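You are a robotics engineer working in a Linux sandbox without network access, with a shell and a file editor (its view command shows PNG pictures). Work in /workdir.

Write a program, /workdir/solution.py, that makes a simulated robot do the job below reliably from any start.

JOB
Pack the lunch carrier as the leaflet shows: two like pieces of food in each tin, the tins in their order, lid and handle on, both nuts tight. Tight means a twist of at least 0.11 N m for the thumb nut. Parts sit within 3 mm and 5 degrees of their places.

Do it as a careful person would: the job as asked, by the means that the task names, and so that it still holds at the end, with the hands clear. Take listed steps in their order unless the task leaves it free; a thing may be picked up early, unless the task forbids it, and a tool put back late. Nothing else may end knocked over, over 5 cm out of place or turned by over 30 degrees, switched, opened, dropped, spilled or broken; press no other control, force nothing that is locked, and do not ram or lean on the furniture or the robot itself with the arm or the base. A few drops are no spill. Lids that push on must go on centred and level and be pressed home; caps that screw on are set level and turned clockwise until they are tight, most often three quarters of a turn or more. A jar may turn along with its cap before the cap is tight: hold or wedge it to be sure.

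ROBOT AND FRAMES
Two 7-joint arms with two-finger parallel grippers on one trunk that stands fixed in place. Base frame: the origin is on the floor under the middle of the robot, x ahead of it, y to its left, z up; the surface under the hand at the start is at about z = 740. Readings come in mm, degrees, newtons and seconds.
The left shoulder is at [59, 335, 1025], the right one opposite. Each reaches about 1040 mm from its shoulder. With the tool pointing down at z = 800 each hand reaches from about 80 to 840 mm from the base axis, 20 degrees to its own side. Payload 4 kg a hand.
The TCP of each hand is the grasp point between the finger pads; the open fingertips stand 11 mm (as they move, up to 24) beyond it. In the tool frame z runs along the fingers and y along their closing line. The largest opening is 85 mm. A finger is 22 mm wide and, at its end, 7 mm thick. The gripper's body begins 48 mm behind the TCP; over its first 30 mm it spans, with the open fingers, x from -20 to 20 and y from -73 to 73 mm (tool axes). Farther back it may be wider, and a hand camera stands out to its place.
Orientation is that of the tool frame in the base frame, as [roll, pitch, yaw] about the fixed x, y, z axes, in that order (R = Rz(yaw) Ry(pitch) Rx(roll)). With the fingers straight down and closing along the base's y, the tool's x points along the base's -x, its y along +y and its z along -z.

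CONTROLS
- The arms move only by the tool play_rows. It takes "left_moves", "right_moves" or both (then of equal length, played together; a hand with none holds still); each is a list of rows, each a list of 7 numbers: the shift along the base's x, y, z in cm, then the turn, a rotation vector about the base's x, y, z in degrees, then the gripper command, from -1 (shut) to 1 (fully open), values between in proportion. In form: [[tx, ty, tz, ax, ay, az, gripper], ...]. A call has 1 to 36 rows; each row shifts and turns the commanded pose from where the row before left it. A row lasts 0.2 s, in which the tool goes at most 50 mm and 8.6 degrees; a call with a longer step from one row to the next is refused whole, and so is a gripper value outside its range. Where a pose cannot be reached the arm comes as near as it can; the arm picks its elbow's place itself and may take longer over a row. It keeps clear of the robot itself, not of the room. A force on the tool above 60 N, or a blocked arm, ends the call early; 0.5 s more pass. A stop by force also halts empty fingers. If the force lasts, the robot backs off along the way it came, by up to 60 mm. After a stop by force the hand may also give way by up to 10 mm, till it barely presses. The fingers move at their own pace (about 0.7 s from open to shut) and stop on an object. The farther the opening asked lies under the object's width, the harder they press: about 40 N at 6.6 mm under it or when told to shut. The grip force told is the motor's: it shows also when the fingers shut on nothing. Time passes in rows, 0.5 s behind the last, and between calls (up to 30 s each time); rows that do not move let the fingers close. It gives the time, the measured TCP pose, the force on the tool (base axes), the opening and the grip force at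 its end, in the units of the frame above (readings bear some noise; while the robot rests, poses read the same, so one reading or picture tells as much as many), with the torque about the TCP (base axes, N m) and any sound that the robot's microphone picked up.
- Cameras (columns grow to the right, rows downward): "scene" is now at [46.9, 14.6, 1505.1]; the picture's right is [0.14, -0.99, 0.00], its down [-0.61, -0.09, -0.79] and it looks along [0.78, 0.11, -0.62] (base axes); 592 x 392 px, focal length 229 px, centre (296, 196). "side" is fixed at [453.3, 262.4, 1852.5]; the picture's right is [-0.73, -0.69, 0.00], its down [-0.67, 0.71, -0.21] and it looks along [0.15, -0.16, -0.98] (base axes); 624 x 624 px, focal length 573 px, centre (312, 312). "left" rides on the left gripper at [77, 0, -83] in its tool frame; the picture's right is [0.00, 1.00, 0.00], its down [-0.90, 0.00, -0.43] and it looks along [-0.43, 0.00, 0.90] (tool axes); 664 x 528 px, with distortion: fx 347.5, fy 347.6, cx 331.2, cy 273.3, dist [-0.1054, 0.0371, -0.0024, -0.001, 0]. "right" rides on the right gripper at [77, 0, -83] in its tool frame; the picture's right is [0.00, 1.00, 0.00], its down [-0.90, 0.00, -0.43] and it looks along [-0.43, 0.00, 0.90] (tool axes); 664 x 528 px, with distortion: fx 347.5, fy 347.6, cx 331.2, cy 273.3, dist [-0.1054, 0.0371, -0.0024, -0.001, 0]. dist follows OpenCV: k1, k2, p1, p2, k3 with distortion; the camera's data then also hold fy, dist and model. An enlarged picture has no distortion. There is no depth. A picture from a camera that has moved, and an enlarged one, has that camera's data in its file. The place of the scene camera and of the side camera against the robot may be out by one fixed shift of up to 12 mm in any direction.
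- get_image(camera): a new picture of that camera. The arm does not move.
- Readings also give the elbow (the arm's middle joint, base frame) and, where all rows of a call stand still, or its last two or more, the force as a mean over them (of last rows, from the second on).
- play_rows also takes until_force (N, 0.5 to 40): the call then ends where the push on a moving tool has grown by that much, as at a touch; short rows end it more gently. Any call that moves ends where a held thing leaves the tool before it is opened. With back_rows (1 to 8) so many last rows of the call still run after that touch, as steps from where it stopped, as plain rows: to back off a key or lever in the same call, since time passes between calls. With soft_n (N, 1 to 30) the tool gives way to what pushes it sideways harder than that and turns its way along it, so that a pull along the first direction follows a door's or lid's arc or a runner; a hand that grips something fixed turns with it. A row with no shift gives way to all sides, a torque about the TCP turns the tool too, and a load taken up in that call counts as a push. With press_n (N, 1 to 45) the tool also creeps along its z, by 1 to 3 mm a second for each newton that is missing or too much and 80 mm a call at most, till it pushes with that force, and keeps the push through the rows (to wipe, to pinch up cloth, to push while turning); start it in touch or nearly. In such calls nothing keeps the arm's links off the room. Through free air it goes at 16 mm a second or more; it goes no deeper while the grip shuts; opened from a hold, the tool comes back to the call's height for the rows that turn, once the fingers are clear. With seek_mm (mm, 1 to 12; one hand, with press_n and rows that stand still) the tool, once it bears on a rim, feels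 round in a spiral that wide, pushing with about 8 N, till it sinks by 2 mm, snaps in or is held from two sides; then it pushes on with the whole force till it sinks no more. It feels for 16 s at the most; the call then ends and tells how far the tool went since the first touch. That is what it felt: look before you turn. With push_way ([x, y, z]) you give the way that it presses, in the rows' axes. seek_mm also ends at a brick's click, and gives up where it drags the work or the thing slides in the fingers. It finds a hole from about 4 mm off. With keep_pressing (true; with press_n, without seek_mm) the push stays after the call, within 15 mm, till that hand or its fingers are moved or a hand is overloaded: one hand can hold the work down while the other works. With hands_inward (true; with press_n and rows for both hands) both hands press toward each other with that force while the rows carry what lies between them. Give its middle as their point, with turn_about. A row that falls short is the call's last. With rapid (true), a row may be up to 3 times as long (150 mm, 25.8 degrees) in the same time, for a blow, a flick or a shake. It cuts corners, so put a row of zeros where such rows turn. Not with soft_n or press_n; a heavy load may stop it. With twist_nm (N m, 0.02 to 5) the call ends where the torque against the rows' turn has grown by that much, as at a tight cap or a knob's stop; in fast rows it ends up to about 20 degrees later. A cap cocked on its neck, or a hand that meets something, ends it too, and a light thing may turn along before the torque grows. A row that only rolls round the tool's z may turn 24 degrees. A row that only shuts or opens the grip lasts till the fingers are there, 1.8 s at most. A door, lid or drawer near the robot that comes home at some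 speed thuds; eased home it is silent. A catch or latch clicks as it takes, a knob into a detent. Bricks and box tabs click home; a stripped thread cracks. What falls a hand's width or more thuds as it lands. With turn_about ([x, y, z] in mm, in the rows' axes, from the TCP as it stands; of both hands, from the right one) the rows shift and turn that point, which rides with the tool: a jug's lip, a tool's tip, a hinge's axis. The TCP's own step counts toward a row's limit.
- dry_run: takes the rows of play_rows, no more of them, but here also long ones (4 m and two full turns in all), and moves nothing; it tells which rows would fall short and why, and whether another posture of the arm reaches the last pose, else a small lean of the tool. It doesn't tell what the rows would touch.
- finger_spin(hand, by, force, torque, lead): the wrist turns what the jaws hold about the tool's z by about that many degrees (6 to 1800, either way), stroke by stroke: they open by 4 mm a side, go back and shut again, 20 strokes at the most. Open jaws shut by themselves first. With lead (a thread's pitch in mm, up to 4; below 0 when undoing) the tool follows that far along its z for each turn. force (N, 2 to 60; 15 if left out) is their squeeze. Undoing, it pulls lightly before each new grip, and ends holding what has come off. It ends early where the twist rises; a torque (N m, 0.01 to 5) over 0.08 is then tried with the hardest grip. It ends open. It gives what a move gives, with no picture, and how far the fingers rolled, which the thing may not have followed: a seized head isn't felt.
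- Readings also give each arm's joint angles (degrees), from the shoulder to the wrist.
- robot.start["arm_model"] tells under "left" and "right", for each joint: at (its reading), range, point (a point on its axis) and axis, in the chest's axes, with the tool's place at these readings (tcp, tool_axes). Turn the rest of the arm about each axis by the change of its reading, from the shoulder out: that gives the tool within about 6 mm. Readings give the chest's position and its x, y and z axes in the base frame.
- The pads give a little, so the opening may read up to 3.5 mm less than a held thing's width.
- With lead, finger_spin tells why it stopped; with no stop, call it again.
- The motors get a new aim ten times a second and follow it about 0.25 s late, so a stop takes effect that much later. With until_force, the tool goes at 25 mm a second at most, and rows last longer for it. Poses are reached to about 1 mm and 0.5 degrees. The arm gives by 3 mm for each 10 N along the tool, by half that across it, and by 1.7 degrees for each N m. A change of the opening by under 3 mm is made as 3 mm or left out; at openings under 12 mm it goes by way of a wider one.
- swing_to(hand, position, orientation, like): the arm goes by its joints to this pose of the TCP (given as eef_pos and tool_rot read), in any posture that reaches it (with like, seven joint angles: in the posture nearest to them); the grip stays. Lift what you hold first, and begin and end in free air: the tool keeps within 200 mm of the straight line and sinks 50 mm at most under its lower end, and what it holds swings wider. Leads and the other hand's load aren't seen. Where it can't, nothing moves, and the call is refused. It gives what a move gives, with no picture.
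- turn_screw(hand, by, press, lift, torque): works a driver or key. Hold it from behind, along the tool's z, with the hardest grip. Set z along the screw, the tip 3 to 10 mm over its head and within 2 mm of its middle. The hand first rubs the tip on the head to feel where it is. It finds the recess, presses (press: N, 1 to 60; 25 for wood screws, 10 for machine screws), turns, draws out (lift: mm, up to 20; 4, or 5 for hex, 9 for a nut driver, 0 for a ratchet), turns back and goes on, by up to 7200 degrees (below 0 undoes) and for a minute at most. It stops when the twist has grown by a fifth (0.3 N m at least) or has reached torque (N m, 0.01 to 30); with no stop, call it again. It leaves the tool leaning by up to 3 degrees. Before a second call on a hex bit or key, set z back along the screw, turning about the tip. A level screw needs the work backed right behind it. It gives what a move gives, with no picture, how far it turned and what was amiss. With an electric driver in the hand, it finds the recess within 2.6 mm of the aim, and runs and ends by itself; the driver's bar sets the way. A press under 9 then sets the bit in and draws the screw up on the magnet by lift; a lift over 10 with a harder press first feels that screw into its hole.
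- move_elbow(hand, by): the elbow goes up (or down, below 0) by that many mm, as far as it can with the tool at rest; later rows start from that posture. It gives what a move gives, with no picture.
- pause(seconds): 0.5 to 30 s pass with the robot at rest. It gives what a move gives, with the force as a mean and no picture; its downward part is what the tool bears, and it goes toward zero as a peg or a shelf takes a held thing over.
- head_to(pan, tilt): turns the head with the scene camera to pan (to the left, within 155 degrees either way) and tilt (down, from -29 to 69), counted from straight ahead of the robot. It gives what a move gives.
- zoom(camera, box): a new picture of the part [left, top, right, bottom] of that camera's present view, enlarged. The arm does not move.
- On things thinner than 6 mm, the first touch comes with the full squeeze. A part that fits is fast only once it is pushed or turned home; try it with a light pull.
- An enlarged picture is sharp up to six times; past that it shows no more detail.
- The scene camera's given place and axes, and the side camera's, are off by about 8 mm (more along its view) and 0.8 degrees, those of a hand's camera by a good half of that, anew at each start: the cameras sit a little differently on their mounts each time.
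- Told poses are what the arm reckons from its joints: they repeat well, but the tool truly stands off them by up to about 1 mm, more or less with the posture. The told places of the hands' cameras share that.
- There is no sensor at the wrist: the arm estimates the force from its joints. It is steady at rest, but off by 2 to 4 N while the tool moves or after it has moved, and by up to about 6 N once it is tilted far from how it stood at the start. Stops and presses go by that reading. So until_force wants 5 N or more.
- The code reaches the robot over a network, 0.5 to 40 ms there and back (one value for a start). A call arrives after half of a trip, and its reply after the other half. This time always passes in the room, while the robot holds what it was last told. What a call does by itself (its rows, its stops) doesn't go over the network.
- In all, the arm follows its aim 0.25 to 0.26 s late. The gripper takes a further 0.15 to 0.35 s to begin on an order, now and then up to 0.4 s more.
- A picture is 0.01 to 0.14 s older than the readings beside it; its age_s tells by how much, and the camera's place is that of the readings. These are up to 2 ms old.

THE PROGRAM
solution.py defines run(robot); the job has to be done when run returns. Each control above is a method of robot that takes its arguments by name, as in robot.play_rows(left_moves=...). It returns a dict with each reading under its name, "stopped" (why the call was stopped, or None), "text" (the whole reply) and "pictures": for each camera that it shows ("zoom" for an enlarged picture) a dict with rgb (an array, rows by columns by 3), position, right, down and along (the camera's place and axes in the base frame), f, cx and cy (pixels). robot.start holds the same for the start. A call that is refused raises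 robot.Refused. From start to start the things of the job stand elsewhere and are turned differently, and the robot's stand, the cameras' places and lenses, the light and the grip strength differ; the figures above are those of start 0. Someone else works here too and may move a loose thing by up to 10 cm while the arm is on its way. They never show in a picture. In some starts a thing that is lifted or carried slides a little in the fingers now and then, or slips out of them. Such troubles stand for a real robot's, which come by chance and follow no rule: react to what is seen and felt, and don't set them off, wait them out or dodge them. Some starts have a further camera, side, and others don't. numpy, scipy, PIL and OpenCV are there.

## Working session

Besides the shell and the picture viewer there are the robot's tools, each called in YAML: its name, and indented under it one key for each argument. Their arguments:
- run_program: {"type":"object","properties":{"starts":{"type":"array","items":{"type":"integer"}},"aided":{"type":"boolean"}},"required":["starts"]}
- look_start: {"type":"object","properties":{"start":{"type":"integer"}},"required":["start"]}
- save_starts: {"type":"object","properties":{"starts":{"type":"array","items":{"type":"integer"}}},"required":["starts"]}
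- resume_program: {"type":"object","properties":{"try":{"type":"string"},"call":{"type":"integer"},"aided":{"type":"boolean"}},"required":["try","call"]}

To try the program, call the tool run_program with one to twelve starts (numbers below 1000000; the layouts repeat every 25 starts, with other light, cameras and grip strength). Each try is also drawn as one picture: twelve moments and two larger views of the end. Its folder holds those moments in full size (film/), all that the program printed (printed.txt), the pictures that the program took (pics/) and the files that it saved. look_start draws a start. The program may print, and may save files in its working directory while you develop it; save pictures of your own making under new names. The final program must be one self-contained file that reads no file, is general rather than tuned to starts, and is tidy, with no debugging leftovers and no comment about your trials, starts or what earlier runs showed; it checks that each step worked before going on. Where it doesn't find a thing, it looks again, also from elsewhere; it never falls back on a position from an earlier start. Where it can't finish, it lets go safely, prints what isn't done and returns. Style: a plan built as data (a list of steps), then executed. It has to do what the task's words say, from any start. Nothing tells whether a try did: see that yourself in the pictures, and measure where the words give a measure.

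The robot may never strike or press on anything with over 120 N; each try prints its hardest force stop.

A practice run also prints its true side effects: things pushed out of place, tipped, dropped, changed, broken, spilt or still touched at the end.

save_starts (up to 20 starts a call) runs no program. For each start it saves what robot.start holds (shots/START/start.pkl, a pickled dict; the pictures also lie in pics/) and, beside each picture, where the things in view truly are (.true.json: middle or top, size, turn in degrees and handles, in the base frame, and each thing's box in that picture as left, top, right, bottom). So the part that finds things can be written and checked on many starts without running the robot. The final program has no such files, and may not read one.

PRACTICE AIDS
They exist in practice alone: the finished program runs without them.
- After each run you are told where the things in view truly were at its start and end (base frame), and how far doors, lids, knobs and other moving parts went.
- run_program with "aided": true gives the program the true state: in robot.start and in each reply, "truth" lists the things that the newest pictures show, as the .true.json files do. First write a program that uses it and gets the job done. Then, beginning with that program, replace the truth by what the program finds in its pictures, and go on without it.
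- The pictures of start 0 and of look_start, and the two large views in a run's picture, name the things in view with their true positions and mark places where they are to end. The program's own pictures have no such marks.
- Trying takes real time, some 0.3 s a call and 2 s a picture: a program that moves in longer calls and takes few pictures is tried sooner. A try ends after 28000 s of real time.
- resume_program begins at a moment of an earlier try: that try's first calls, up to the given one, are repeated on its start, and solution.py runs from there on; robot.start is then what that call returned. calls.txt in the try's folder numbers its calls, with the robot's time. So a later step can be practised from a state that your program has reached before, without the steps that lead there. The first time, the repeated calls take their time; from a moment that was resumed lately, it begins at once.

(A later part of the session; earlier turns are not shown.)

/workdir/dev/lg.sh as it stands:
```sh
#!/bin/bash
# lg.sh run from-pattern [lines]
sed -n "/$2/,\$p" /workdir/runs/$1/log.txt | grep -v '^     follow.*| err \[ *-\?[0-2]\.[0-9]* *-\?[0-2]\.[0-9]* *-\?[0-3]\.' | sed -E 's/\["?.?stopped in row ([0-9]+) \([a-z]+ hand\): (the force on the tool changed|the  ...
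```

```bash
cd /workdir; cat src/p2* src/p3*
```

```text
# ---------------------------------------------------------------------------------- shapes
# A shape lists the edges that show from `eye`, in the part's own frame (origin under its
# middle, x through the rods). A row is: point, tangent, outward normal and shade, which is
# 1 where it is brighter outward, -1 where it is darker and 0 where it may be either.

TABLE = 740
ROD_X, ROD_TOP = 75, 146.5
FRAME_TOP = 7
TIN_RADIUS, TIN_HEIGHT, TIN_FLOOR = 60.1, 40, 4
EAR_UNDERSIDE, EAR_TOP = 28, 32
LID_SPIGOT, LID_FACE = 6, 10
HANDLE_FOOT, BAR_HEIGHT = 4, 52
NUT_RADIUS, NUT_HEIGHT, NUT_COLLAR = 12.4, 16, 4
PLATTER_FLOOR, PLATTER_RIM = 4, 12
SIDES = (1, -1)


def arc(centre, radius, count, shade=0, middle=0, sweep=360):
    angles = np.radians(middle + sweep * ((np.arange(count) + 0.5) / count - 0.5))
    outward = np.c_[np.cos(angles), np.sin(angles), np.zeros(count)]
    return np.c_[centre + radius * outward, np.cross((0, 0, 1), outward), outward,
                 np.full(count, shade)]


def segment(start, end, outward, count, shade=0):
    along = np.subtract(end, start)
    points = start + np.outer((np.arange(count) + 0.5) / count, along)
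    return np.c_[points, np.tile([*along / norm(along), *outward, shade], (count, 1))]


def flanks(eye, start, end, radii, count, shade=0):
    """The two sides of a round bar."""
    axis = np.subtract(end, start) / norm(np.subtract(end, start))
    across = np.cross(axis, eye - start)
    across /= norm(across)
    return np.vstack([segment(start + side * radii[0] * across, end + side * radii[1] * across,
                              side * across, count, shade) for side in SIDES])


def contour(eye, profile, count):
    """The outline of a convex turned body with this (radius, height) profile."""
    radii, heights = np.transpose(profile)
    sight = eye - (0, 0, heights.mean())
    across = np.cross(sight, (0.01, 0.02, 1))
    up = np.cross(across, sight)
    ring = arc((0, 0, 0), 1, count)
    outward = np.outer(ring[:, 0], across / norm(across)) + np.outer(ring[:, 1], up / norm(up))
    flat = norm(outward[:, :2], axis=1, keepdims=True)
    widest = np.argmax(flat * radii + outward[:, 2:] * heights, axis=1)
    points = np.c_[outward[:, :2] / flat * radii[widest, None], heights[widest]]
    return np.c_[points, np.cross(sight / norm(sight), outward), outward, np.zeros(count)]


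def near_side(edges, eye):
    return edges[np.sum(edges[:, 6:9] * (eye - edges[:, :3]), axis=1) > 0]


def far_side(edges, eye):
    return edges[np.sum(edges[:, 6:9] * (eye - edges[:, :3]), axis=1) <= 0]


def unhidden(edges, eye, solids):
    """The edges that no upright cylinder (x, y, radius, bottom, top) hides from above."""
    for x, y, radius, bottom, top in solids:
        points, sight = edges[:, :3], eye - edges[:, :3]
        nearest = np.sum(((x, y) - points[:, :2]) * sight[:, :2], axis=1)
        nearest /= np.sum(sight[:, :2] ** 2, axis=1) + 1e-9
        low, high = ((level - points[:, 2]) / sight[:, 2] for level in (bottom, top))
        share = np.clip(nearest, np.maximum(low, 0), high)[:, None]
        miss = norm(points[:, :2] + share * sight[:, :2] - (x, y), axis=1)
        edges = edges[(miss > radius + 1) | (high <= 0)]
    return edges


def posed(shape, frame):
    """The shape of a part that has this pose."""
    def edges_from(eye):
        edges, turn = shape(place_of(inv(frame) @ pose(eye))), frame[:3, :3].T
        return np.c_[carried(frame, edges[:, :3]), edges[:, 3:6] @ turn, edges[:, 6:9] @ turn,
                     edges[:, 9]]

    return edges_from


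def pads_shape(_eye):
    """The grey strips of the open and the shut pads and the open ones' faces, in the tool frame."""
    edges = []
    for side, (face, tip) in product(SIDES, ((42.45, 10.4), (-1.5, 23.5))):
        inner, outer, root, half = face + 2.2, face + 7.3, tip - 36.3, 10.4
        near, far = side * (inner + 0.8), side * (outer - 0.8)
        edges += [
            segment((half, side * inner, root + 1), (half, side * inner, tip - 6),
                    (0, -side, 0), 20, -1),
            segment((half, side * outer, root + 1), (half, side * outer, tip - 14),
                    (0, side, 0), 16, -1),
            segment((half, near, root), (half, far, root), (0, 0, -1), 8, -1),
            segment((half, near, tip - 1.95), (half, far, tip - 1.95), (0, 0, 1), 8)]
        if face > 0:
            edges += [
                segment((-half, side * face, root + 2), (-half, side * face, tip - 6),
                        (-1, 0, 0), 20, 1),
                segment((-6, side * face, tip), (6, side * face, tip), (0, 0, 1), 10, 1)]
    return np.vstack(edges)


def ears_shape(eye):
    ears = [arc((side * ROD_X, 0, EAR_TOP), *ring) for side in SIDES
            for ring in ((9.55, 18, 0, 90 - 90 * side, 220), (4.1, 12))]
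    return unhidden(np.vstack(ears), eye, [(0, 0, TIN_RADIUS, 0, TIN_HEIGHT)])


def tin_shape(eye):
    top, under_rim = (0, 0, TIN_HEIGHT), (0, 0, TIN_HEIGHT - 2)
    return np.vstack([
        far_side(arc(top, TIN_RADIUS, 80, 1), eye),
        near_side(arc(top, 57.1, 80, -1), eye), far_side(arc(under_rim, 57.1, 80, -1), eye),
        *[segment((-48, 1.5 * side, 33), (48, 1.5 * side, 33), (0, side, 0), 16, -1)
          for side in SIDES],
        ears_shape(eye)])


def rod_shape(eye, side, bottom):
    """A rod from this height up."""
    x = side * ROD_X
    count = int(np.clip((ROD_TOP - bottom) / 3, 8, 20))
    return np.vstack([flanks(eye, (x, 0, bottom), (x, 0, ROD_TOP - 1.5), (2.9, 2.9), count),
                      far_side(arc((x, 0, ROD_TOP), 2.1, 10), eye)])


def frame_shape(eye):
    disc = arc((0, 0, FRAME_TOP - 0.7), 62.5, 90)
    edges = [disc[np.abs(disc[:, 1]) > 12]]
    for side in SIDES:
        edges += [segment((84 * side, -8, 5), (84 * side, 8, 5), (side, 0, 0), 6),
                  rod_shape(eye, side, 25)]
        edges += [segment((65 * side, 10.6 * edge, 5), (82 * side, 10.6 * edge, 5),
                          (0, edge, 0), 6) for edge in SIDES]
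    return np.vstack(edges)


def lid_shape(eye):
    rim = unhidden(arc((0, 0, LID_FACE - 0.8), 60, 90), eye, [(0, 0, 11, LID_FACE, 29)])
    return np.vstack([rim, far_side(arc((0, 0, 27.7), 11.1, 24, 1), eye)])


HANDLE_GRIP = [(x, 0, 11, 42 if abs(x) < 30 else HANDLE_FOOT, 62) for x in range(-30, 31, 10)]


def handle_shape(eye):
    feet, upper = [], []
    for side in SIDES:
        ring = (side * ROD_X, 0, HANDLE_FOOT)
        feet += [arc(ring, 12.55, 24, 0, 90 - 90 * side, 210), arc(ring, 4.05, 12)]
        upper += [flanks(eye, (0, 0, BAR_HEIGHT), (24 * side, 0, BAR_HEIGHT), (9.35, 7.95), 6)]
        for edge in SIDES:
            feet.append(segment((40 * side, 14.85 * edge, HANDLE_FOOT),
                                (65 * side, 14.85 * edge, HANDLE_FOOT), (0, edge, 0), 10))
            x = side * (35.35 + 1.2 * edge)
            upper.append(segment((x, -10, 61.8), (x, 10, 61.8), (side * edge, 0, 0), 7))
            if side * eye[0] > 50:
                upper.append(segment((36.5 * side, 10.7 * edge, 12),
                                     (36.5 * side, 10.7 * edge, 58), (0, edge, 0), 8))
    return np.vstack([unhidden(np.vstack(feet), eye, HANDLE_GRIP), *upper])


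def handle_side_shape(eye):
    near = np.sign(eye[1])
    edges = [flanks(eye, (0, 0, BAR_HEIGHT), (24 * side, 0, BAR_HEIGHT), (9.35, 7.95), 8)
             for side in SIDES]
    for side, edge in product(SIDES, SIDES):
        x, z = side * (35.35 + 1.2 * edge), HANDLE_FOOT * (edge > 0)
        edges += [segment((x, 10.7 * near, 6), (x, 10.7 * near, 60), (side * edge, 0, 0), 14)]
        edges += [segment((start * side, y * near, z), (end * side, y * near, z), (0, 0, edge), 6)
                  for start, end, y in ((38, 65, 14.85), (70, 82, 12))]
    return np.vstack(edges)


def nut_shape(_eye):
    top = (0, 0, NUT_HEIGHT)
    return np.vstack([arc(top, NUT_RADIUS, 48), arc(top, 3.25, 16, 1)])


def nut_base_shape(_eye):
    return np.vstack([arc((0, 0, NUT_COLLAR), NUT_RADIUS, 48), arc((0, 0, 0), 3.25, 16, 1)])


def nut_side_shape(eye):
    top, base = (bearing(eye) + 180 * is_far for is_far in (eye[2] > NUT_HEIGHT, eye[2] < 0))
    return np.vstack([arc((0, 0, NUT_HEIGHT), NUT_RADIUS, 16, 0, top, 120),
                      arc((0, 0, 0), 7.5, 9, 0, base, 110),
                      flanks(eye, (0, 0, 5), (0, 0, 15), (NUT_RADIUS, NUT_RADIUS), 8)])


def food_shape(profile):
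    return lambda eye: contour(eye, profile, 60)


# ---------------------------------------------------------------------------------- vision

COARSE, FINE = (3, 2, 1.2, 0.8, 0.8), (2, 1.2, 0.8, 0.8)  # a fit's reach, round by round

# Colour axes in which the table's grain is faint and any change of hue is strong.
COLOUR_AXES = np.array([[0.47, 0.32, 0.19], [-0.70, 0.10, 1.32], [-0.62, 1.26, -0.62]], np.float32)


def sample(image, pixels):
    pixels = pixels.astype(np.float32)
    return cv2.remap(image, pixels[..., 0], pixels[..., 1], cv2.INTER_LINEAR,
                     borderMode=cv2.BORDER_REPLICATE)


def edge_field(image, blur):
    """For each pixel a vector at twice the angle of its edge, of length 1 at a clear edge."""
    smooth = cv2.GaussianBlur(image, (0, 0), blur)
    dx, dy = (cv2.Sobel(smooth, cv2.CV_32F, *order, scale=blur / 8) for order in ((1, 0), (0, 1)))
    xx, yy, xy = (np.einsum("ijk,ijk->ij", a, b) for a, b in ((dx, dx), (dy, dy), (dx, dy)))
    return np.dstack([xx - yy, 2 * xy]) / (xx + yy + 16)[..., None]


def doubled(normals):
    x, y = normals[..., 0], normals[..., 1]
    return np.stack([x * x - y * y, 2 * x * y], -1)


class View:
    """A picture, the poses of its camera and tool, and which of its pixels are not covered."""

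    def __init__(self, picture, camera, tool):
        self.picture, self.camera, self.tool = picture, camera, tool
        self.rgb = picture["rgb"]
        self.image = cv2.GaussianBlur(cv2.transform(np.float32(self.rgb), COLOUR_AXES), (0, 0), 0.8)
        self.clear = np.zeros(self.rgb.shape[:2], np.uint8)
        self.clear[4:-4, 4:-4] = 1
        self.fields = {}

    def project(self, points):
        local = (points - place_of(self.camera)) @ self.camera[:3, :3]
        depth = np.maximum(local[..., 2], 1)
        x, y = (np.clip(local[..., axis] / depth, -1.6, 1.6) for axis in (0, 1))
        k1, k2, p1, p2, k3 = self.picture["dist"]
        rr = x * x + y * y
        gain = 1 + rr * (k1 + rr * (k2 + rr * k3))
        u = x * gain + 2 * p1 * x * y + p2 * (rr + 2 * x * x)
        v = y * gain + p1 * (rr + 2 * y * y) + 2 * p2 * x * y
        return np.stack([self.picture["cx"] - 0.5 + self.picture["f"] * u,
                         self.picture["cy"] - 0.5 + self.picture["fy"] * v], -1)

    def shows(self, pixels):
        index = np.clip(np.rint(pixels).astype(int), 0, np.array(self.clear.shape[::-1]) - 1)
        return self.clear[index[..., 1], index[..., 0]] > 0

    def cover(self, hulls):
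        """Leaves out what lies behind these convex bodies, each given by its corners."""
        for corners in hulls:
            outline = cv2.convexHull(np.int32(np.rint(self.project(corners))))
            cv2.fillConvexPoly(self.clear, outline, 0)
            cv2.polylines(self.clear, [outline], True, 0, 5)
        return self

    def eye(self, frame):
        return place_of(inv(frame) @ self.camera)

    def scale(self, frame):
        """Pixels for each mm near this frame."""
        return self.picture["f"] / max(norm(self.eye(frame)) * 0.9, 60)

    def colours(self, points):
        pixels = self.project(points)
        return sample(self.rgb, pixels[None])[0][self.shows(pixels)].astype(float)

    def trace(self, frames, edges):
        """Where the edges fall in the picture, and their normals there."""
        pixels = self.project(carried(frames, edges[:, :3]))
        along = self.project(carried(frames, edges[:, :3] + 0.1 * edges[:, 3:6])) - pixels
        return pixels, along[..., ::-1] * (1, -1) / (norm(along, axis=-1, keepdims=True) + 1e-9)

    def support(self, frames, edges, slack):
        """For each frame: the evidence for the edges within `slack` mm, and how many show."""
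        blur = float(np.clip(round(0.7 * slack * self.scale(frames[0])), 1, 5))
        if blur not in self.fields:
            self.fields[blur] = edge_field(self.image, blur)
        pixels, normals = self.trace(frames, edges)
        shown = self.shows(pixels)
        evidence = np.sum(sample(self.fields[blur], pixels) * doubled(normals), axis=-1)
        return np.sum(evidence * shown, axis=-1), np.sum(shown, axis=-1)

    def match(self, frame, edges, reach):
        """How far each edge must move to meet one in the picture, and how the pose moves it."""
        pixels, normals = self.trace(frame, edges)
        outward = self.project(carried(frame, edges[:, :3] + 0.1 * edges[:, 6:9])) - pixels
        normals *= np.where(np.sum(outward * normals, axis=1) < 0, -1, 1)[:, None]
        steps = np.arange(-reach - 1, reach + 1.01, 0.5)
        line = pixels[:, None] + steps[:, None] * normals[:, None]
        sideways = (normals[:, ::-1] * (1, -1))[:, None]
        profile = sum(sample(self.image, line + k * sideways) for k in (-1, 0, 1)) / 3
        slope, steps = profile[:, 2:] - profile[:, :-2], steps[2:-2]
        strength = norm(slope, axis=2)
        before, here, after = strength[:, :-2], strength[:, 1:-1], strength[:, 2:]
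        peak = (here >= before) & (here >= after) & (slope[:, 1:-1, 0] * edges[:, 9:] >= 0)
        merit = peak * np.minimum(here, 20 if reach < 6 else 60) * np.exp(-(steps / reach) ** 2)
        best = np.arange(len(edges)), np.argmax(merit, axis=1)
        bend = np.minimum(before[best] - 2 * here[best] + after[best], -1e-6)
        offsets = steps[best[1]] + 0.25 * (before[best] - after[best]) / bend
        nudges = pose(0.01 * np.eye(6)[:, :3], 0.01 * np.eye(6)[:, 3:])
        moved = self.project(carried(frame @ nudges, edges[:, :3])) - pixels
        found = self.shows(pixels) & (merit[best] > 0) & (here[best] > 2.5)
        return offsets[found], np.sum(moved * normals, axis=-1).T[found] / 0.01


def agreement(shape, views, frames, slack=0.5):
    """For each pose, the share of the shape's edges that the pictures bear out."""
    evidence = shown = 0
    for view in views:
        more, count = view.support(frames, shape(view.eye(frames[len(frames) // 2])), slack)
        evidence, shown = evidence + more, shown + count
    return evidence / np.maximum(shown, max(20, 0.7 * np.max(shown)))


def best_of(shape, views, frames, slack):
    return frames[np.argmax(agreement(shape, views, frames, slack))]


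def fit(shape, views, guess, spread, reaches=COARSE):
    """The pose near `guess` that lays the shape on the pictures' edges, and its agreement.

    `spread` is how far the guess may be out, along and about its own three axes.
    """
    frame, stiffness = guess, np.diag(1 / np.square(spread))
    for reach in reaches:
        pixels = [max(2, reach * view.scale(frame)) for view in views]
        matches = [view.match(frame, shape(view.eye(frame)), span)
                   for view, span in zip(views, pixels)]
        offsets, slopes = (np.concatenate(part) for part in zip(*matches))
        drift = inv(guess) @ frame
        drift = np.r_[place_of(drift), turn_of(drift)]
        step = np.zeros(6)
        for tolerance in max(pixels) / np.array([1, 2, 3, 4, 4]):
            weights = 0.25 / (1 + ((offsets - slopes @ step) / tolerance) ** 2)
            step = np.linalg.solve(slopes.T * weights @ slopes + stiffness,
                                   slopes.T * weights @ offsets - stiffness @ drift)
        frame = frame @ pose(step[:3], step[3:])
    return frame, agreement(shape, views, frame[None])[0]


def settle(shape, views, guess, spread):
    """Like `fit`, but from the best of many poses over the spread's x, y and yaw."""
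    x, y, yaw = (step * np.arange(-int(spread[axis]), int(spread[axis]) + 1)
                 for axis, step in ((0, 1.5), (1, 1.5), (5, 1.5)))
    start = best_of(shape, views, guess @ grid(x, y, yaw=yaw), 0.7)
    return fit(shape, views, start, spread, FINE)


def ground_plan(region, height, cell):
    """Points on a level grid over the region (x from, x to, y from, y to)."""
    x, y = np.meshgrid(np.arange(*region[:2], cell), np.arange(*region[2:], cell))
    return np.dstack([x, y, np.full(x.shape, height)])


def find_outlines(views, region, height, edges, yaws=(0,), breadth=1.5):
    """The places where the ground plan of these edges shows at this height, the likeliest first."""
    cell, span = 1.5, norm(edges[:, :2], axis=1).max()
    points = ground_plan(np.add(region, np.multiply(span, (-1, 1, -1, 1))), height, cell)
    evidence = seen = votes = 0
    for view in views:
        pixels = view.project(points)
        shown = view.shows(pixels)
        evidence = evidence + edge_field(sample(view.image, pixels), 0.8) * shown[..., None]
        seen = seen + shown
    evidence = np.float32(evidence / np.maximum(seen, 1)[..., None])
    half = int((span + 3 * breadth) / cell)
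    cells = np.dstack(np.meshgrid(*[cell * np.arange(-half, half + 1)] * 2))
    for turn in spin(yaws):
        distance, nearest = cKDTree(carried(turn, edges[:, :3])[:, :2]).query(cells)
        normals = -doubled(carried(turn, edges[:, 3:6]))[nearest]
        template = np.float32(np.exp(-(distance / breadth) ** 2)[..., None] * normals)
        votes = np.maximum(votes, sum(
            cv2.filter2D(evidence[..., k], -1, template[..., k], borderType=cv2.BORDER_CONSTANT)
            for k in (0, 1)))
    peaks = (votes >= cv2.dilate(votes, np.ones((15, 15), np.uint8))) & (votes > 0)
    return points[peaks][np.argsort(-votes[peaks])]


def colour_at(views, frame, points):
    """The middling colour of these points of a part; black if none of them shows."""
    colours = np.vstack([view.colours(carried(frame, points)) for view in views])
    return np.median(colours, axis=0) + 1 if len(colours) else np.ones(3)
```

```bash
cd /workdir; grep -n "^==\|^!!" runs/032_start52/log.txt | tail -30 | cut -c1-150; cat dev/off.py | head -60
```

```text
229:== pack the red tin #169 t258.5 cpu18
266:== pack the kibbeh #195 t297.6 cpu20
303:== pack the kibbeh #220 t330.7 cpu21
340:== pack the yellow tin #245 t361.8 cpu22
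379:== pack the biscuit #271 t399.9 cpu24
414:== pack the biscuit #296 t431.2 cpu25
448:== pack the lid #321 t463.7 cpu26
483:== pack the handle #345 t492.9 cpu27
521:== pack the nut #371 t525.1 cpu28
561:== run the first nut down #399 t559.6 cpu29
786:== pack the nut #570 t768.8 cpu33
825:== run the second nut down #598 t804.5 cpu34
1043:== tighten both nuts #763 t997.5 cpu38
1146:!! tighten both nuts: the nut is not where it was
1149:== tighten both nuts #846 t1136.1 cpu40
1219:!! tighten both nuts: the nut is not where it was
1222:== tighten both nuts #904 t1227.5 cpu41
1228:!! tighten both nuts: the nut is not where it was
1231:== tighten both nuts #910 t1243.0 cpu41
1237:!! tighten both nuts: the nut is not where it was
1240:== tighten both nuts #916 t1258.7 cpu42
1267:!! tighten both nuts: the nut is not where it was
1270:== tighten both nuts #939 t1294.6 cpu42
1276:!! tighten both nuts: the nut is not where it was
1279:== tighten both nuts #945 t1310.2 cpu42
1329:!! tighten both nuts: the nut is not where it was
1332:== tighten both nuts #987 t1376.3 cpu43
1338:!! tighten both nuts: the nut is not where it was
1341:!! Not done: tighten both nuts; take the hands away
1342:== end #993 t1391.9 cpu43
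"""offline access to recorded runs"""
import sys, os, glob, pickle, json, time
src=''.join(open(f).read() for f in sorted(glob.glob('/workdir/src/p[0-9]_*.py')))
exec(compile(src,'sol','exec'))
np.set_printoptions(precision=2,suppress=True,linewidth=220)
class Run:
    def __init__(s,d):
        s.d=d if d.startswith('/') else '/workdir/runs/'+d; s.rep={}; s.read={}
        f=open(s.d+'/replies.pkl','rb'); last=None
        while True:
            try: n,name,k,o=pickle.load(f)
            except Exception: break
            if 'left_eef_pos' in o: last=o
            s.rep[n]=(name,k,o); s.read[n]=last
        s.link=type('L',(),{})(); s.arms={h:Arm(s.link,h) for h in('left','right')}
        fs=sorted((f for f in glob.glob(s.d+'/pics/*.png') if not os.path.basename(f).startswith('000')),key=lambda f:int(os.path.basename(f).split('_')[0])); s.file=dict(zip([n for n in s.rep if n and s.rep[n][2]['pictures']],fs))
        s.start=int(s.d.split('start')[-1])
    def pics(s,h=None): return [n for n,(name,k,o) in s.rep.items() if name=='get_image' and k['camera'] in ((h,) if h else ('left','right'))]
    def reply(s,n):
        name,k,o=s.rep[n]; o=dict(o); o['pictures']={c:dict(p,rgb=cv2.imread(s.file[n])[...,::-1].copy()) for c,p in o['pictures'].items()} if n else {}
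        return o
    def arm(s,n): return s.arms[s.rep[n][1]['camera']]
    def snap(s,n):
        s.link.readings=s.read[n]; s.link.call=lambda *a,**k: s.reply(n); return s.arm(n).snap()
    def view(s,n): return s.arm(n).view(s.snap(n))
    def calibrate(s,count={'left':6,'right':4}):
        for h in count: s.arms[h].calibrate([s.snap(n) for n in s.pics(h)[:count[h]]])
    def layout(s):
        out={}
        for f in glob.glob(f'/workdir/shots/{s.start%25}/pics/*.true.json'):
            for t in json.load(open(f))['things']: out[t['name'],tuple(t['centre'])]=t
        return list(out.values())
def draw(view,items,zoom=1,crop=None):
    im=view.rgb[...,::-1].copy(); im[view.clear==0]=im[view.clear==0]*0.7+(50,0,0)
    im=cv2.resize(im,None,fx=zoom,fy=zoom,interpolation=cv2.INTER_CUBIC)
    for shape,T,*c in items:
        e=shape(view.eye(T)); uv=view.project(carried(T,e[:,:3]))
        for a in uv[view.shows(uv)]: cv2.circle(im,tuple(np.round(((a+.5)*zoom-.5)*8).astype(int)),8,c[0] if c else (0,255,0),-1,cv2.LINE_AA,3)
    if crop is not None:
        u,v=((view.project(np.array(crop[0],float))+.5)*zoom).astype(int); w=crop[1]; im=cv2.copyMakeBorder(im,w,w,w,w,cv2.BORDER_CONSTANT)[v:v+2*w,u:u+2*w]
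    return im
def tile(ims,cols,out='/workdir/dev/m1.png'):
    ims=list(ims)
    while len(ims)%cols: ims.append(np.zeros_like(ims[0]))
    cv2.imwrite(out,np.vstack([np.hstack(ims[i:i+cols]) for i in range(0,len(ims),cols)]))
def show(T): return f'{place_of(T)} yaw {yaw_of(T):.1f} tilt {tilt_of(T):.1f}'
```

```bash
cd /workdir; dev/lg.sh 032_start52 "== tighten both nuts #763" 125 | cut -c1-150
```

```text
== tighten both nuts #763 t997.5 cpu38
 #764 l 999.2 n5 [ 580.1 22.1 1000.5] [-179.9 0 107.9] [ 0.3 -1.1 -0.4] g 32.9 0.0 
 #765 l 1006.9 n36 [ 613.7 93.6 1020.1] [ 179.9 0.1 -144.5] [ 1.3 -1.1 0.1] g 32.9 0.1 
 #766 l 1008.2 n4 [ 615.3 96. 1020.5] [ 180. 0.1 -151.7] [ 1.7 -1.4 -0.6] g 32.9 0.0 
 #768 l 1010.7 n9 [633.1 162.9 930.8] [ 179.6 -0.3 -150.8] [ 1.2 -2.4 0.7] g 32.9 0.0 
 gauge nut_sh v1 q0.82 [637.9 161.3 874. ] y71.4 t0.0 d[-0.1 -4.5 1. ][ 0 0 0] | err [ 0.9 0.3 -1. ] yaw 85.4 ttilt 0
 gauge shape v1 q0.55 [607.5 93.4 740. ] y65.7 t0.0 d[-0.3 0.4 0.4][ 0 0 -0.4] | err [-1.5 1.4 0 ] yaw -2.3 ttilt 0
 #770 l 1012.6 n5 [638.3 161.1 931.4] [-180. 0 -74.1] [ 1.7 -0.7 0.4] g 32.9 0.1 
 gauge nut_sh v2 q0.85 [637.4 161.1 875.2] y71.4 t0.0 d[-0.4 0.4 1.1][0 0 0] | err [0.4 0.1 0.2] yaw 85.4 ttilt 0
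 gauge shape v2 q0.61 [609.4 92. 739.9] y67.8 t0.0 d[0 -0.1 -0.1][0. 0 0.1] | err [ 0.4 0 -0.1] yaw -0.2 ttilt 0
 #772 l 1014.8 n8 [637.1 160.8 903.2] [180. 0 -72.1] [ 1.6 -1.7 0.6] g 32.9 0.0 uf7 
 #773 l 1016.1 n2 [637.2 160.8 903.1] [180. 0 -72.2] [ 1.7 -1.7 0.5] g 24.4 19.6 
 #774 l 1019.9 n16 [637. 160.8 902.9] [-180. 0.2 -152.1] [ 2.4 -2.2 0.6] g 24.1 18.9 {'twist_nm': 0.2} 
 #775 l 1021.6 n2 [637. 160.8 902.8] [ 179.9 0.2 -152. ] [ 2.1 -2.1 0.5] g 33.3 0.1 
 gauge nut_sh v1 q0.81 [637.1 160.8 875.4] y71.4 t0.0 d[-0.3 0.2 0.2][0 0 0] | err [ 0.1 -0.2 0.4] yaw -15.6 ttilt 0
 gauge shape v1 q0.57 [607.4 93.3 740. ] y65.5 t0.0 d[ 0.7 -0.4 0.1][ 0 0. -0.2] | err [-1.6 1.3 0 ] yaw -2.5 ttilt 0
 #777 l 1023.8 n5 [636.8 160.7 902.8] [-179.9 0 -73.6] [ 1.6 -0.6 0.8] g 33.3 0.0 
 gauge nut_sh v2 q0.87 [637.1 160.8 875.5] y71.4 t0.0 d[0. 0.1 0.1][ 0 0 0] | err [ 0.1 -0.2 0.5] yaw -15.6 ttilt 0
 gauge shape v2 q0.62 [608.5 93.1 739.4] y66.7 t0.0 d[ 0.3 0.1 -0.7][0. 0 0.2] | err [-0.5 1.1 -0.6] yaw -1.3 ttilt 0
 #779 l 1025.4 n5 [ 637.3 161.4 1000.3] [-179.8 0 -73.7] [ 1.7 -1. -0.2] g 33.3 0.1 
 #780 l 1029.8 n19 [ 600.9 88.1 1019.3] [-179.9 -0.1 26.7] [ 1.1 -1.8 -0.1] g 33.3 0.0 
 #782 l 1032.2 n9 [578.8 23.2 934.1] [179.9 0.1 27.2] [ 1.5 -1.5 0.5] g 33.3 0.1 
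 gauge nut_sh v1 q0.89 [580.3 22.4 876.1] y66.5 t0.0 d[ 0.3 -1.9 0.1][ 0 0. 0] | err [0.3 0.4 1.1] yaw -1.5 ttilt 0
 gauge shape v1 q0.65 [608.9 92.5 739.4] y67.6 t0.0 d[ 0.3 -0.3 0 ][ 0 0. -0.4] | err [-0.1 0.5 -0.6] yaw -0.4 ttilt 0
 #784 l 1034.4 n6 [579.8 21.6 933.3] [-180. 0 107.8] [ 2.5 -0.1 0 ] g 33.3 0.1 
 gauge nut_sh v2 q0.86 [579.8 22.2 875.3] y66.5 t0.0 d[-0.4 0.4 -0.7][ 0 0. 0] | err [-0.2 0.2 0.3] yaw -1.5 ttilt 0
 gauge shape v2 q0.58 [609. 92.3 739.7] y67.4 t0.0 d[ 0.2 -0.6 0.3][ 0 0. -0.2] | err [ 0 0.3 -0.3] yaw -0.6 ttilt 0
 #786 l 1036.7 n8 [580.2 22.3 903.1] [-179.9 0 107.2] [ 1.8 -0.8 0.7] g 33.3 0.1 uf7 
 #787 l 1038.0 n2 [580.1 22.3 903.1] [-179.9 0 107.1] [ 3. -3.2 0.5] g 24.8 26.8 
 #788 l 1041.7 n16 [580. 22.3 902.9] [-179.9 0.1 27.8] [ 3.3 -0.1 -0.2] g 24.8 26.5 {'twist_nm': 0.2} 
 #789 l 1043.1 n2 [580. 22.3 902.9] [-179.9 0.1 27.8] [ 2.7 0 -0.3] g 32.9 0.1 
 gauge nut_sh v1 q0.78 [580.1 22.4 875.5] y66.5 t0.0 d[ 0.3 -0.2 0.2][ 0 0. 0] | err [0.1 0.4 0.5] yaw 77.5 ttilt 0
 gauge shape v1 q0.69 [608.9 93. 739.3] y67.5 t0.0 d[ 0.3 0.6 -0.5][0 0 0.1] | err [-0.1 1. -0.7] yaw -0.5 ttilt 0
 #791 l 1045.3 n6 [579.8 23. 903.5] [179.7 -0.3 107.7] [ 1.6 -1.3 -0.6] g 32.9 0.0 
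 gauge nut_sh v2 q0.82 [579.8 22.3 875.2] y66.5 t0.0 d[-0.3 0.2 -0.3][ 0 0. 0] | err [-0.2 0.3 0.2] yaw 77.5 ttilt 0
 gauge shape v2 q0.52 [608.2 92.3 739. ] y67.8 t0.0 d[-0.7 0.1 -0.3][ 0 0 0.3] | err [-0.8 0.3 -1. ] yaw -0.2 ttilt 0
 #793 l 1047.0 n5 [ 580.5 22.6 1000. ] [179.7 -0.2 107.6] [ 2. -0.4 0.8] g 32.9 0.1 
 #794 l 1054.7 n36 [ 614.2 94.1 1019.9] [-179.8 0 -144.5] [ 1.5 -0.3 1.3] g 32.9 0.2 
 #795 l 1056.0 n4 [ 615.3 96. 1020.7] [-179.8 0 -151.5] [ 1.1 -1.3 -0.2] g 32.9 0.0 
 #797 l 1058.5 n9 [637.4 162.7 932.3] [ 179.8 0.1 -152.6] [ 1.5 -1.6 -0.9] g 32.9 0.1 
 gauge nut_sh v1 q0.84 [636.9 160.5 875.1] y71.7 t0.0 d[-1.5 0.4 0 ][0 0 0] | err [-0.1 -0.5 0.1] yaw -15.3 ttilt 0
 gauge shape v1 q0.57 [607.3 93.1 739.4] y65.6 t0.0 d[-0.1 0.3 0.4][0 0 -0.4] | err [-1.7 1.1 -0.6] yaw -2.4 ttilt 0
 #799 l 1060.6 n5 [637.2 160. 932.9] [-180. 0 -73.8] [0.9 0 0.3] g 32.9 0.0 
 gauge nut_sh v2 q0.86 [637.1 160.6 875.1] y71.7 t0.0 d[ 0.2 -0.1 0 ][ 0 0 0] | err [ 0.1 -0.4 0.1] yaw -15.3 ttilt 0
 gauge shape v2 q0.59 [608.6 92.3 738.5] y67.3 t0.0 d[-0.4 -0.1 -0.9][ 0 0 0.7] | err [-0.4 0.3 -1.5] yaw -0.7 ttilt 0
 #801 l 1062.8 n8 [637. 160.4 902.2] [180. 0.1 -73. ] [ 0 -1. 0.6] g 32.9 0.1 uf7 
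 #802 l 1064.2 n2 [637.4 160.5 902.5] [180. 0 -72.9] [ 0.9 -1.4 0.5] g 23.3 19.5 
 #803 l 1067.9 n16 [636.7 160.9 902.3] [-179.7 0 -152.6] [ 1.1 -0.6 0.2] g 23.3 19.0 {'twist_nm': 0.2} 
 #804 l 1069.2 n2 [636.7 160.9 902.3] [-179.7 0 -152.6] [ 1. -0.6 0.1] g 33.7 0.1 
 gauge nut_sh v1 q0.81 [637.1 161. 875.3] y71.7 t0.0 d[0.3 0 0.2][0 0 0] | err [ 0.1 0 0.3] yaw 65.7 ttilt 0
 gauge shape v1 q0.55 [607.5 93.7 738.8] y65.2 t0.0 d[0.5 0.2 0.2][0 0 -1.1] | err [-1.5 1.7 -1.2] yaw -2.8 ttilt 0
 #806 l 1071.4 n5 [637.3 160.3 902.9] [179.7 -0.2 -73.8] [ 2. -1.1 -0.8] g 33.7 0.1 
 gauge nut_sh v2 q0.87 [637.2 161. 875.3] y71.7 t0.0 d[0 -0.1 -0.1][ 0 0 0] | err [ 0.2 0 0.3] yaw 65.7 ttilt 0
 gauge shape v2 q0.59 [608.2 92.9 738.8] y66.4 t0.0 d[-0.4 0.4 0.1][0 0 0.2] | err [-0.8 0.9 -1.2] yaw -1.6 ttilt 0
 #808 l 1073.0 n5 [ 637.6 160.4 1000.7] [179.8 -0.2 -73.9] [ 2.2 -1.1 -0.3] g 33.7 0.0 
 #809 l 1077.3 n19 [ 600.6 89.2 1019.6] [179.9 0 26.6] [ 1.1 -2. -0.5] g 33.7 0.0 
 #811 l 1079.8 n9 [579. 22.2 932.5] [-179.8 0.1 27.6] [ 1.5 -0.9 0.3] g 33.7 0.0 
 gauge nut_sh v1 q0.89 [579.9 22.6 875.4] y66.1 t0.0 d[ 0.5 -0.9 0.3][ 0 0. 0] | err [-0.1 0.6 0.4] yaw 77.1 ttilt 0
 gauge shape v1 q0.62 [608. 92.5 738.3] y67.8 t0.0 d[-0.1 -0.6 -0.6][ 0 0 -0.6] | err [-1. 0.5 -1.7] yaw -0.2 ttilt 0
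 #813 l 1082.0 n6 [580.6 22.6 933.2] [179.9 -0.2 108.2] [ 1. -1.2 -1. ] g 33.7 0.1 
 gauge nut_sh v2 q0.86 [579.7 22.4 875.4] y66.1 t0.0 d[-0.2 0.1 -0.1][ 0 0. 0] | err [-0.3 0.4 0.4] yaw 77.1 ttilt 0
 gauge shape v2 q0.50 [608.1 92.5 738.4] y67.6 t0.0 d[ 0.2 -0.2 0 ][ 0 0 -0.2] | err [-0.9 0.5 -1.6] yaw -0.4 ttilt 0
 #815 l 1084.2 n8 [579.8 23. 902.5] [-180. 0.3 108.1] [ 0.5 -1.6 -0.9] g 33.7 0.1 uf7 
 #816 l 1085.6 n2 [579.8 23. 902.4] [-180. 0.3 108.1] [ 0.8 -1.1 -0.8] g 24.1 19.6 
 #817 l 1089.5 n17 [579.6 22.9 902.2] [-179.9 0.2 28.1] [3.2 0.6 0.5] g 23.3 17.0 {'twist_nm': 0.2} 
 #818 l 1091.0 n2 [579.5 22.7 902.7] [-179.9 0.2 28.1] [ 1.9 -1.3 0.5] g 32.6 0.1 
 gauge nut_sh v1 q0.79 [578.9 22.6 875.6] y66.1 t0.0 d[-0.1 0.8 0.3][ 0 0. 0] | err [0.9 0.6 0.6] yaw -27.9 ttilt 0
 gauge shape v1 q0.66 [607.3 93.2 738. ] y67.5 t0.0 d[ 0.4 0.2 -0.3][0 0 -0.1] | err [-0.7 2.2 -2. ] yaw 0.5 ttilt 0
 #820 l 1093.2 n5 [579.2 22.9 902.9] [179.7 -0.2 107.9] [ 2.1 -1.7 -0.2] g 32.6 0.1 
 gauge nut_sh v2 q0.82 [578.5 22.5 875.1] y66.1 t0.0 d[-0.3 0.3 -0.5][ 0 0. 0] | err [0.5 0.5 0.1] yaw -27.9 ttilt 0
 gauge shape v2 q0.49 [607. 92.9 737.9] y67.6 t0.0 d[-0.1 -0.2 -0.2][0. 0 0.1] | err [-1. 1.9 -2.1] yaw 0.6 ttilt 0
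 #822 l 1094.9 n5 [ 579.2 22.9 1000.7] [179.7 -0.2 107.8] [ 1.8 -1.2 -0.1] g 32.6 0.1 
 #823 l 1102.6 n36 [ 612.9 94.2 1021. ] [-179.6 0.1 -144.4] [ 0.9 -1.6 0.7] g 32.6 0.0 
 #824 l 1104.0 n4 [ 613.9 95.8 1021.6] [-179.7 0.1 -151.6] [ 1.4 -1.3 -0.9] g 32.6 0.0 
 #826 l 1106.4 n9 [638.2 159.6 931.7] [ 179.9 -0.2 -153.5] [1.1 0.1 0.4] g 32.6 0.1 
 gauge nut_sh v1 q0.85 [637.5 160.4 874.7] y71.3 t0.0 d[0.9 0.7 0.3][0 0 0] | err [-0.5 0.4 -0.3] yaw 65.3 ttilt 0
 gauge shape v1 q0.58 [607. 93.4 739. ] y64.9 t0.0 d[0.4 0 1. ][0 0 -0.2] | err [-1. 2.4 -1. ] yaw -2.1 ttilt 0
 #828 l 1108.4 n5 [636.8 160.5 931.6] [179.9 0.1 -74.3] [-0.1 -0.4 1.1] g 32.6 0.0 
 gauge nut_sh v2 q0.88 [637.5 160.3 874.8] y71.3 t0.0 d[0 0 0.][ 0 0 0] | err [-0.5 0.3 -0.2] yaw 65.3 ttilt 0
 gauge shape v2 q0.59 [608.2 92.8 738.6] y66.5 t0.0 d[ 0 0. -0.4][ 0 0 0.5] | err [ 0.2 1.8 -1.4] yaw -0.5 ttilt 0
 #830 l 1110.7 n8 [637.6 160.5 902.5] [179.9 0 -73.5] [-0.3 0 0.8] g 32.6 0.1 uf7 
 #831 l 1112.0 n2 [637.5 160.5 902.7] [-180. 0 -73.5] [-2. -0.4 1.1] g 24.4 24.0 
 #832 l 1115.7 n16 [638.1 160.3 902.5] [ 179.9 0.1 -137.8] [ 1.4 -0.6 -1.1] g 24.4 23.5 {'twist_nm': 0.2} ['stopped in row 14 (left hand): the torque 
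 #833 l 1116.7 n4 [638.4 160.4 902.6] [ 179.9 0.1 -139.3] [ 1.4 -1.2 0.8] g 24.4 22.6 {'twist_nm': 0.2} ['stopped in row 2 (left hand): the torque gre
 #834 l 1117.5 n3 [638.4 160.4 902.6] [ 179.9 0.1 -140.1] [ 0.7 -1.2 -0.9] g 24.1 22.5 {'twist_nm': 0.2} ['stopped in row 2 (left hand): the torque gr
 #835 l 1118.8 n2 [638.4 160.4 902.6] [ 180. 0.1 -140.1] [ 0.6 -1.2 -0.9] g 33.3 0.0 
 #836 l 1119.8 n2 [637.3 160.5 902.8] [ 179.9 0 -153.3] [ 0.7 -0.6 -1.1] g 33.3 0.1 
 gauge nut_sh v1 q0.81 [637.7 159.9 875. ] y71.3 t0.0 d[-0.3 -0.3 0.3][0 0 0] | err [-0.3 -0.1 0 ] yaw -44.7 ttilt 0
 gauge shape v1 q0.55 [607. 93.1 738.6] y64.3 t0.0 d[ 0 0.3 0 ][0 0 -1.1] | err [-1. 2.1 -1.4] yaw -2.7 ttilt 0
 #838 l 1121.9 n5 [637.2 160.1 902. ] [179.9 0.3 -74.8] [ 1. -1.3 -0.9] g 33.3 0.1 
 gauge nut_sh v2 q0.87 [637.8 160. 875. ] y71.3 t0.0 d[ 0.1 -0.1 -0.1][ 0 0 0] | err [-0.2 0 0 ] yaw -44.7 ttilt 0
 gauge shape v2 q0.60 [608. 92.9 738.8] y65.6 t0.0 d[0.1 0.4 0.2][ 0 0 0.3] | err [0 1.9 -1.2] yaw -1.4 ttilt 0
 #840 l 1123.5 n5 [ 637.9 160.2 1000.2] [179.9 0.2 -74.9] [ 2.3 -1.1 0.2] g 33.3 0.0 
 #841 l 1127.8 n19 [ 599.6 88.6 1019.4] [-179.8 -0.3 26.3] [ 1.4 -1.5 0.3] g 33.3 0.1 
 #843 l 1130.3 n9 [574.9 23.7 933.7] [-179.9 0.3 24.9] [ 1. -2. -0.2] g 33.3 0.0 
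 gauge nut_sh v1 q0.09 [575. 23.8 876.4] y63.1 t0.0 d[ 0 -0.7 -0.1][0. 0 0.] | err [-3. 1.8 1.4] yaw -30.9 ttilt 0
 gauge shape v1 q0.54 [606.8 92.9 739.8] y64.7 t0.0 d[0.1 0.4 0.5][0 0 0.2] | err [-1.2 1.9 -0.2] yaw -2.3 ttilt 0
!! tighten both nuts: the nut is not where it was
 #845 l 1131.9 n5 [ 574.5 24.4 1030.3] [-180. 0.2 25. ] [ 1.9 -0.3 -1.1] g 33.3 0.0 
 #846 l 1136.1 n0 [ 429.8 480. 1019.8] [-179.7 -0.1 -0.1] [ 1.2 -0.3 -0.1] g 33.3 0.0 
== tighten both nuts #846 t1136.1 cpu40
 #847 l 1141.8 n26 [ 614.4 95.4 1019.9] [ 179.8 0.1 -154.7] [ 1.9 -0.3 -0.3] g 33.3 0.1 
 #849 l 1144.2 n9 [636.4 160.3 932.5] [ 179.9 -0.1 -152.7] [ 0.6 -2.4 -0.6] g 33.3 0.1 
 gauge nut_sh v1 q0.80 [637.4 160. 875.6] y72.8 t0.0 d[ 1. -0.9 0.2][0. 0 0.] | err [-0.6 0 0.6] yaw -43.2 ttilt 0
 gauge shape v1 q0.58 [606.9 93.1 739.9] y65.1 t0.0 d[-0.1 1.3 0.6][0 0 -1.] | err [-1.1 2.1 -0.1] yaw -1.9 ttilt 0
 #851 l 1146.0 n5 [637.6 158.7 934.1] [179.9 0.2 -74.5] [ 1.3 -0.5 -0.4] g 33.3 0.0 
 gauge nut_sh v2 q0.85 [637.9 160.2 874.7] y72.8 t0.0 d[ 0.3 -0.5 -0.9][ 0 0 0] | err [-0.1 0.2 -0.3] yaw -43.2 ttilt 0
 gauge shape v2 q0.64 [608.5 92.6 740.8] y67.2 t0.0 d[-0.2 0.1 0.9][ 0 0 1.1] | err [0.5 1.6 0.8] yaw 0.2 ttilt 0
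 #853 l 1148.2 n8 [637.1 160.7 901.8] [-179.9 -0.1 -73.6] [ 1.5 -1.4 -0.6] g 33.3 0.1 uf7 
 #854 l 1149.1 n2 [638.1 160.7 902.1] [-179.9 -0.1 -73.5] [ 1.4 -1.3 -0.7] g 33.3 0.1 
 #855 l 1150.5 n2 [637.6 160.6 902.2] [-180. -0.1 -73.6] [ 1.7 -0.3 0.7] g 24.8 22.6 
 #856 l 1151.8 n16 [637.7 160.7 902.1] [180. 0 -87.3] [ 0.4 -0.7 -0.3] g 23.3 17.9 {'twist_nm': 0.2} ['stopped in row 5 (left hand): the torque grew b
 #857 l 1152.8 n14 [637.7 160.7 902.1] [-180. 0 -91.5] [ 1.3 -1.7 1.2] g 23.3 18.4 {'twist_nm': 0.2} ['stopped in row 3 (left hand): the torque grew b
 #858 l 1153.7 n13 [637.7 160.4 902.1] [-180. 0 -93.] [ 1.8 -1.6 0.7] g 23.3 18.5 {'twist_nm': 0.2} ['stopped in row 2 (left hand): the torque grew by
 #859 l 1155.1 n2 [637.8 160.7 902.2] [180. 0 -92.5] [ 1.8 -2.1 0 ] g 32.6 0.0 
 #860 l 1156.7 n5 [637.8 160.3 901.8] [ 180. 0 -153.9] [ 1.2 -0.6 0 ] g 32.6 0.0 
 gauge nut_sh v1 q0.75 [636.8 160. 874.5] y72.8 t0.0 d[-0.5 1. -0.2][0. 0 0.] | err [-1.2 0 -0.5] yaw -36.2 ttilt 0
 gauge shape v1 q0.70 [607.3 92.4 740.5] y66.6 t0.0 d[-0.1 0.1 -0.4][0 0 -0.7] | err [-0.7 1.4 0.5] yaw -0.4 ttilt 0
 #862 l 1158.6 n6 [637.1 159.7 901.6] [179.9 0.2 -73.2] [ 1.6 0.4 -0.6] g 32.6 0.1 
 gauge nut_sh v2 q0.73 [637.2 160.2 874.1] y72.8 t0.0 d[ 0.3 -0.3 -0.4][ 0 0. 0] | err [-0.8 0.2 -0.9] yaw -36.2 ttilt 0
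 gauge shape v2 q0.58 [607.7 92.4 739.8] y66.5 t0.0 d[-0.1 -0.2 -0.6][ 0 0. -0.1] | err [-0.3 1.4 -0.2] yaw -0.5 ttilt 0
 #864 l 1160.2 n5 [ 636.8 160.2 1000.8] [180. 0.1 -73.3] [ 2.6 0.2 -0.3] g 32.6 0.1 
 #865 l 1164.6 n19 [ 600.3 88.7 1020.2] [180. 0.1 26.8] [ 1.6 -0.3 0.5] g 32.6 0.1 
 #867 l 1167.0 n9 [577.2 22.9 934.2] [-179.9 0 26.9] [ 1.1 -1.2 -1. ] g 32.6 0.0 
 gauge nut_sh v1 q0.89 [579. 23.2 876.6] y64.9 t0.0 d[ 1.3 -1.2 -0.3][0. 0 0.] | err [1. 0.2 1.6] yaw -29.1 ttilt 0
```

```bash
cd /workdir; grep -n "^==\|^!!" runs/032_start61/log.txt | tail -32 | cut -c1-120; cat dev/t12.py; python3 dev/t12.py 032_start61 2>&1 | head -70 | cut -c1-160
```

```text
183:== pack the red tin #134 t207.8 cpu16
221:== pack the kibbeh #160 t243.6 cpu17
258:== pack the kibbeh #185 t274.7 cpu18
295:== pack the yellow tin #210 t305.0 cpu20
335:== pack the biscuit #236 t336.2 cpu21
370:== pack the biscuit #261 t367.0 cpu22
404:== pack the lid #286 t399.3 cpu23
440:== pack the handle #310 t428.0 cpu24
551:!! pack the handle: the handle does not go in
554:== pack the handle #376 t502.3 cpu28
592:== pack the nut #401 t531.1 cpu29
633:== run the first nut down #429 t564.6 cpu30
856:== pack the nut #598 t773.1 cpu35
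895:== run the second nut down #626 t807.9 cpu36
1118:== tighten both nuts #796 t1006.2 cpu39
1532:!! tighten both nuts: the nuts do not come tight
1535:== tighten both nuts #1131 t1540.8 cpu46
1929:!! tighten both nuts: the nuts do not come tight
1932:== tighten both nuts #1446 t2066.7 cpu54
2324:!! tighten both nuts: the nuts do not come tight
2327:== tighten both nuts #1759 t2593.4 cpu61
2722:!! tighten both nuts: the nuts do not come tight
2725:== tighten both nuts #2075 t3117.6 cpu68
3130:!! tighten both nuts: the nuts do not come tight
3133:== tighten both nuts #2401 t3644.1 cpu75
3545:!! tighten both nuts: the nuts do not come tight
3548:== tighten both nuts #2734 t4175.0 cpu82
3962:!! tighten both nuts: the nuts do not come tight
3965:== tighten both nuts #3069 t4718.6 cpu89
4375:!! tighten both nuts: the nuts do not come tight
4378:!! Not done: tighten both nuts; take the hands away
4379:== end #3400 t5250.4 cpu96
import sys,numpy as np
sys.path.insert(0,'dev')
from scr import load,wrap
R=load(sys.argv[1]); thr=float(sys.argv[2]); acts=''; tot={}; last={}; y0=0
for n,name,k,o in R:
    if name=='play_rows':
        m=k.get('left_moves') or k.get('right_moves'); sw=sum(r[5] for r in m)
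        g=o['left_finger_gap']; y=o['left_tool_rot'][2]
        if 20<g<27 and abs(sw)>3: acts+=f' T{wrap(y0-y):.0f}/{g:.1f}'+('!' if o['stopped'] else '')
        elif 20<g<27: acts+=f' c{g:.1f}'
        y0=y
    if name=='get_image':
        T=o.get('truth') or []
        c=[t for t in T if 'frame' in t['name']]
        N=[t for t in T if 'nut' in t['name'] and 880<t['centre'][2]<890]
        F=[t_ for t_ in T if 'kibbeh' in t_['name']]
        if not c or not N: continue
        ch=False
        for t in N:
            key=t['centre'][1]>c[0]['centre'][1]
            d=wrap(t['yaw']-last.get(key,t['yaw'])); tot[key]=tot.get(key,0)-d; last[key]=t['yaw']; ch|=abs(d)>0
        if (ch or acts) and len(tot)==2 and min(tot.values())>thr: print(n,[int(v) for v in tot.values()],[t['foot_top_z'][0] for t in N],c[0]['yaw'],np.mean([f['centre'][:2] for f in F],0)-c[0]['centre'][:2] if len(F)==2 else '',acts)
        acts=''
Traceback (most recent call last):
  File "/workdir/dev/t12.py", line 4, in <module>
    R=load(sys.argv[1]); thr=float(sys.argv[2]); acts=''; tot={}; last={}; y0=0
                                   ~~~~~~~~^^^
IndexError: list index out of range
```

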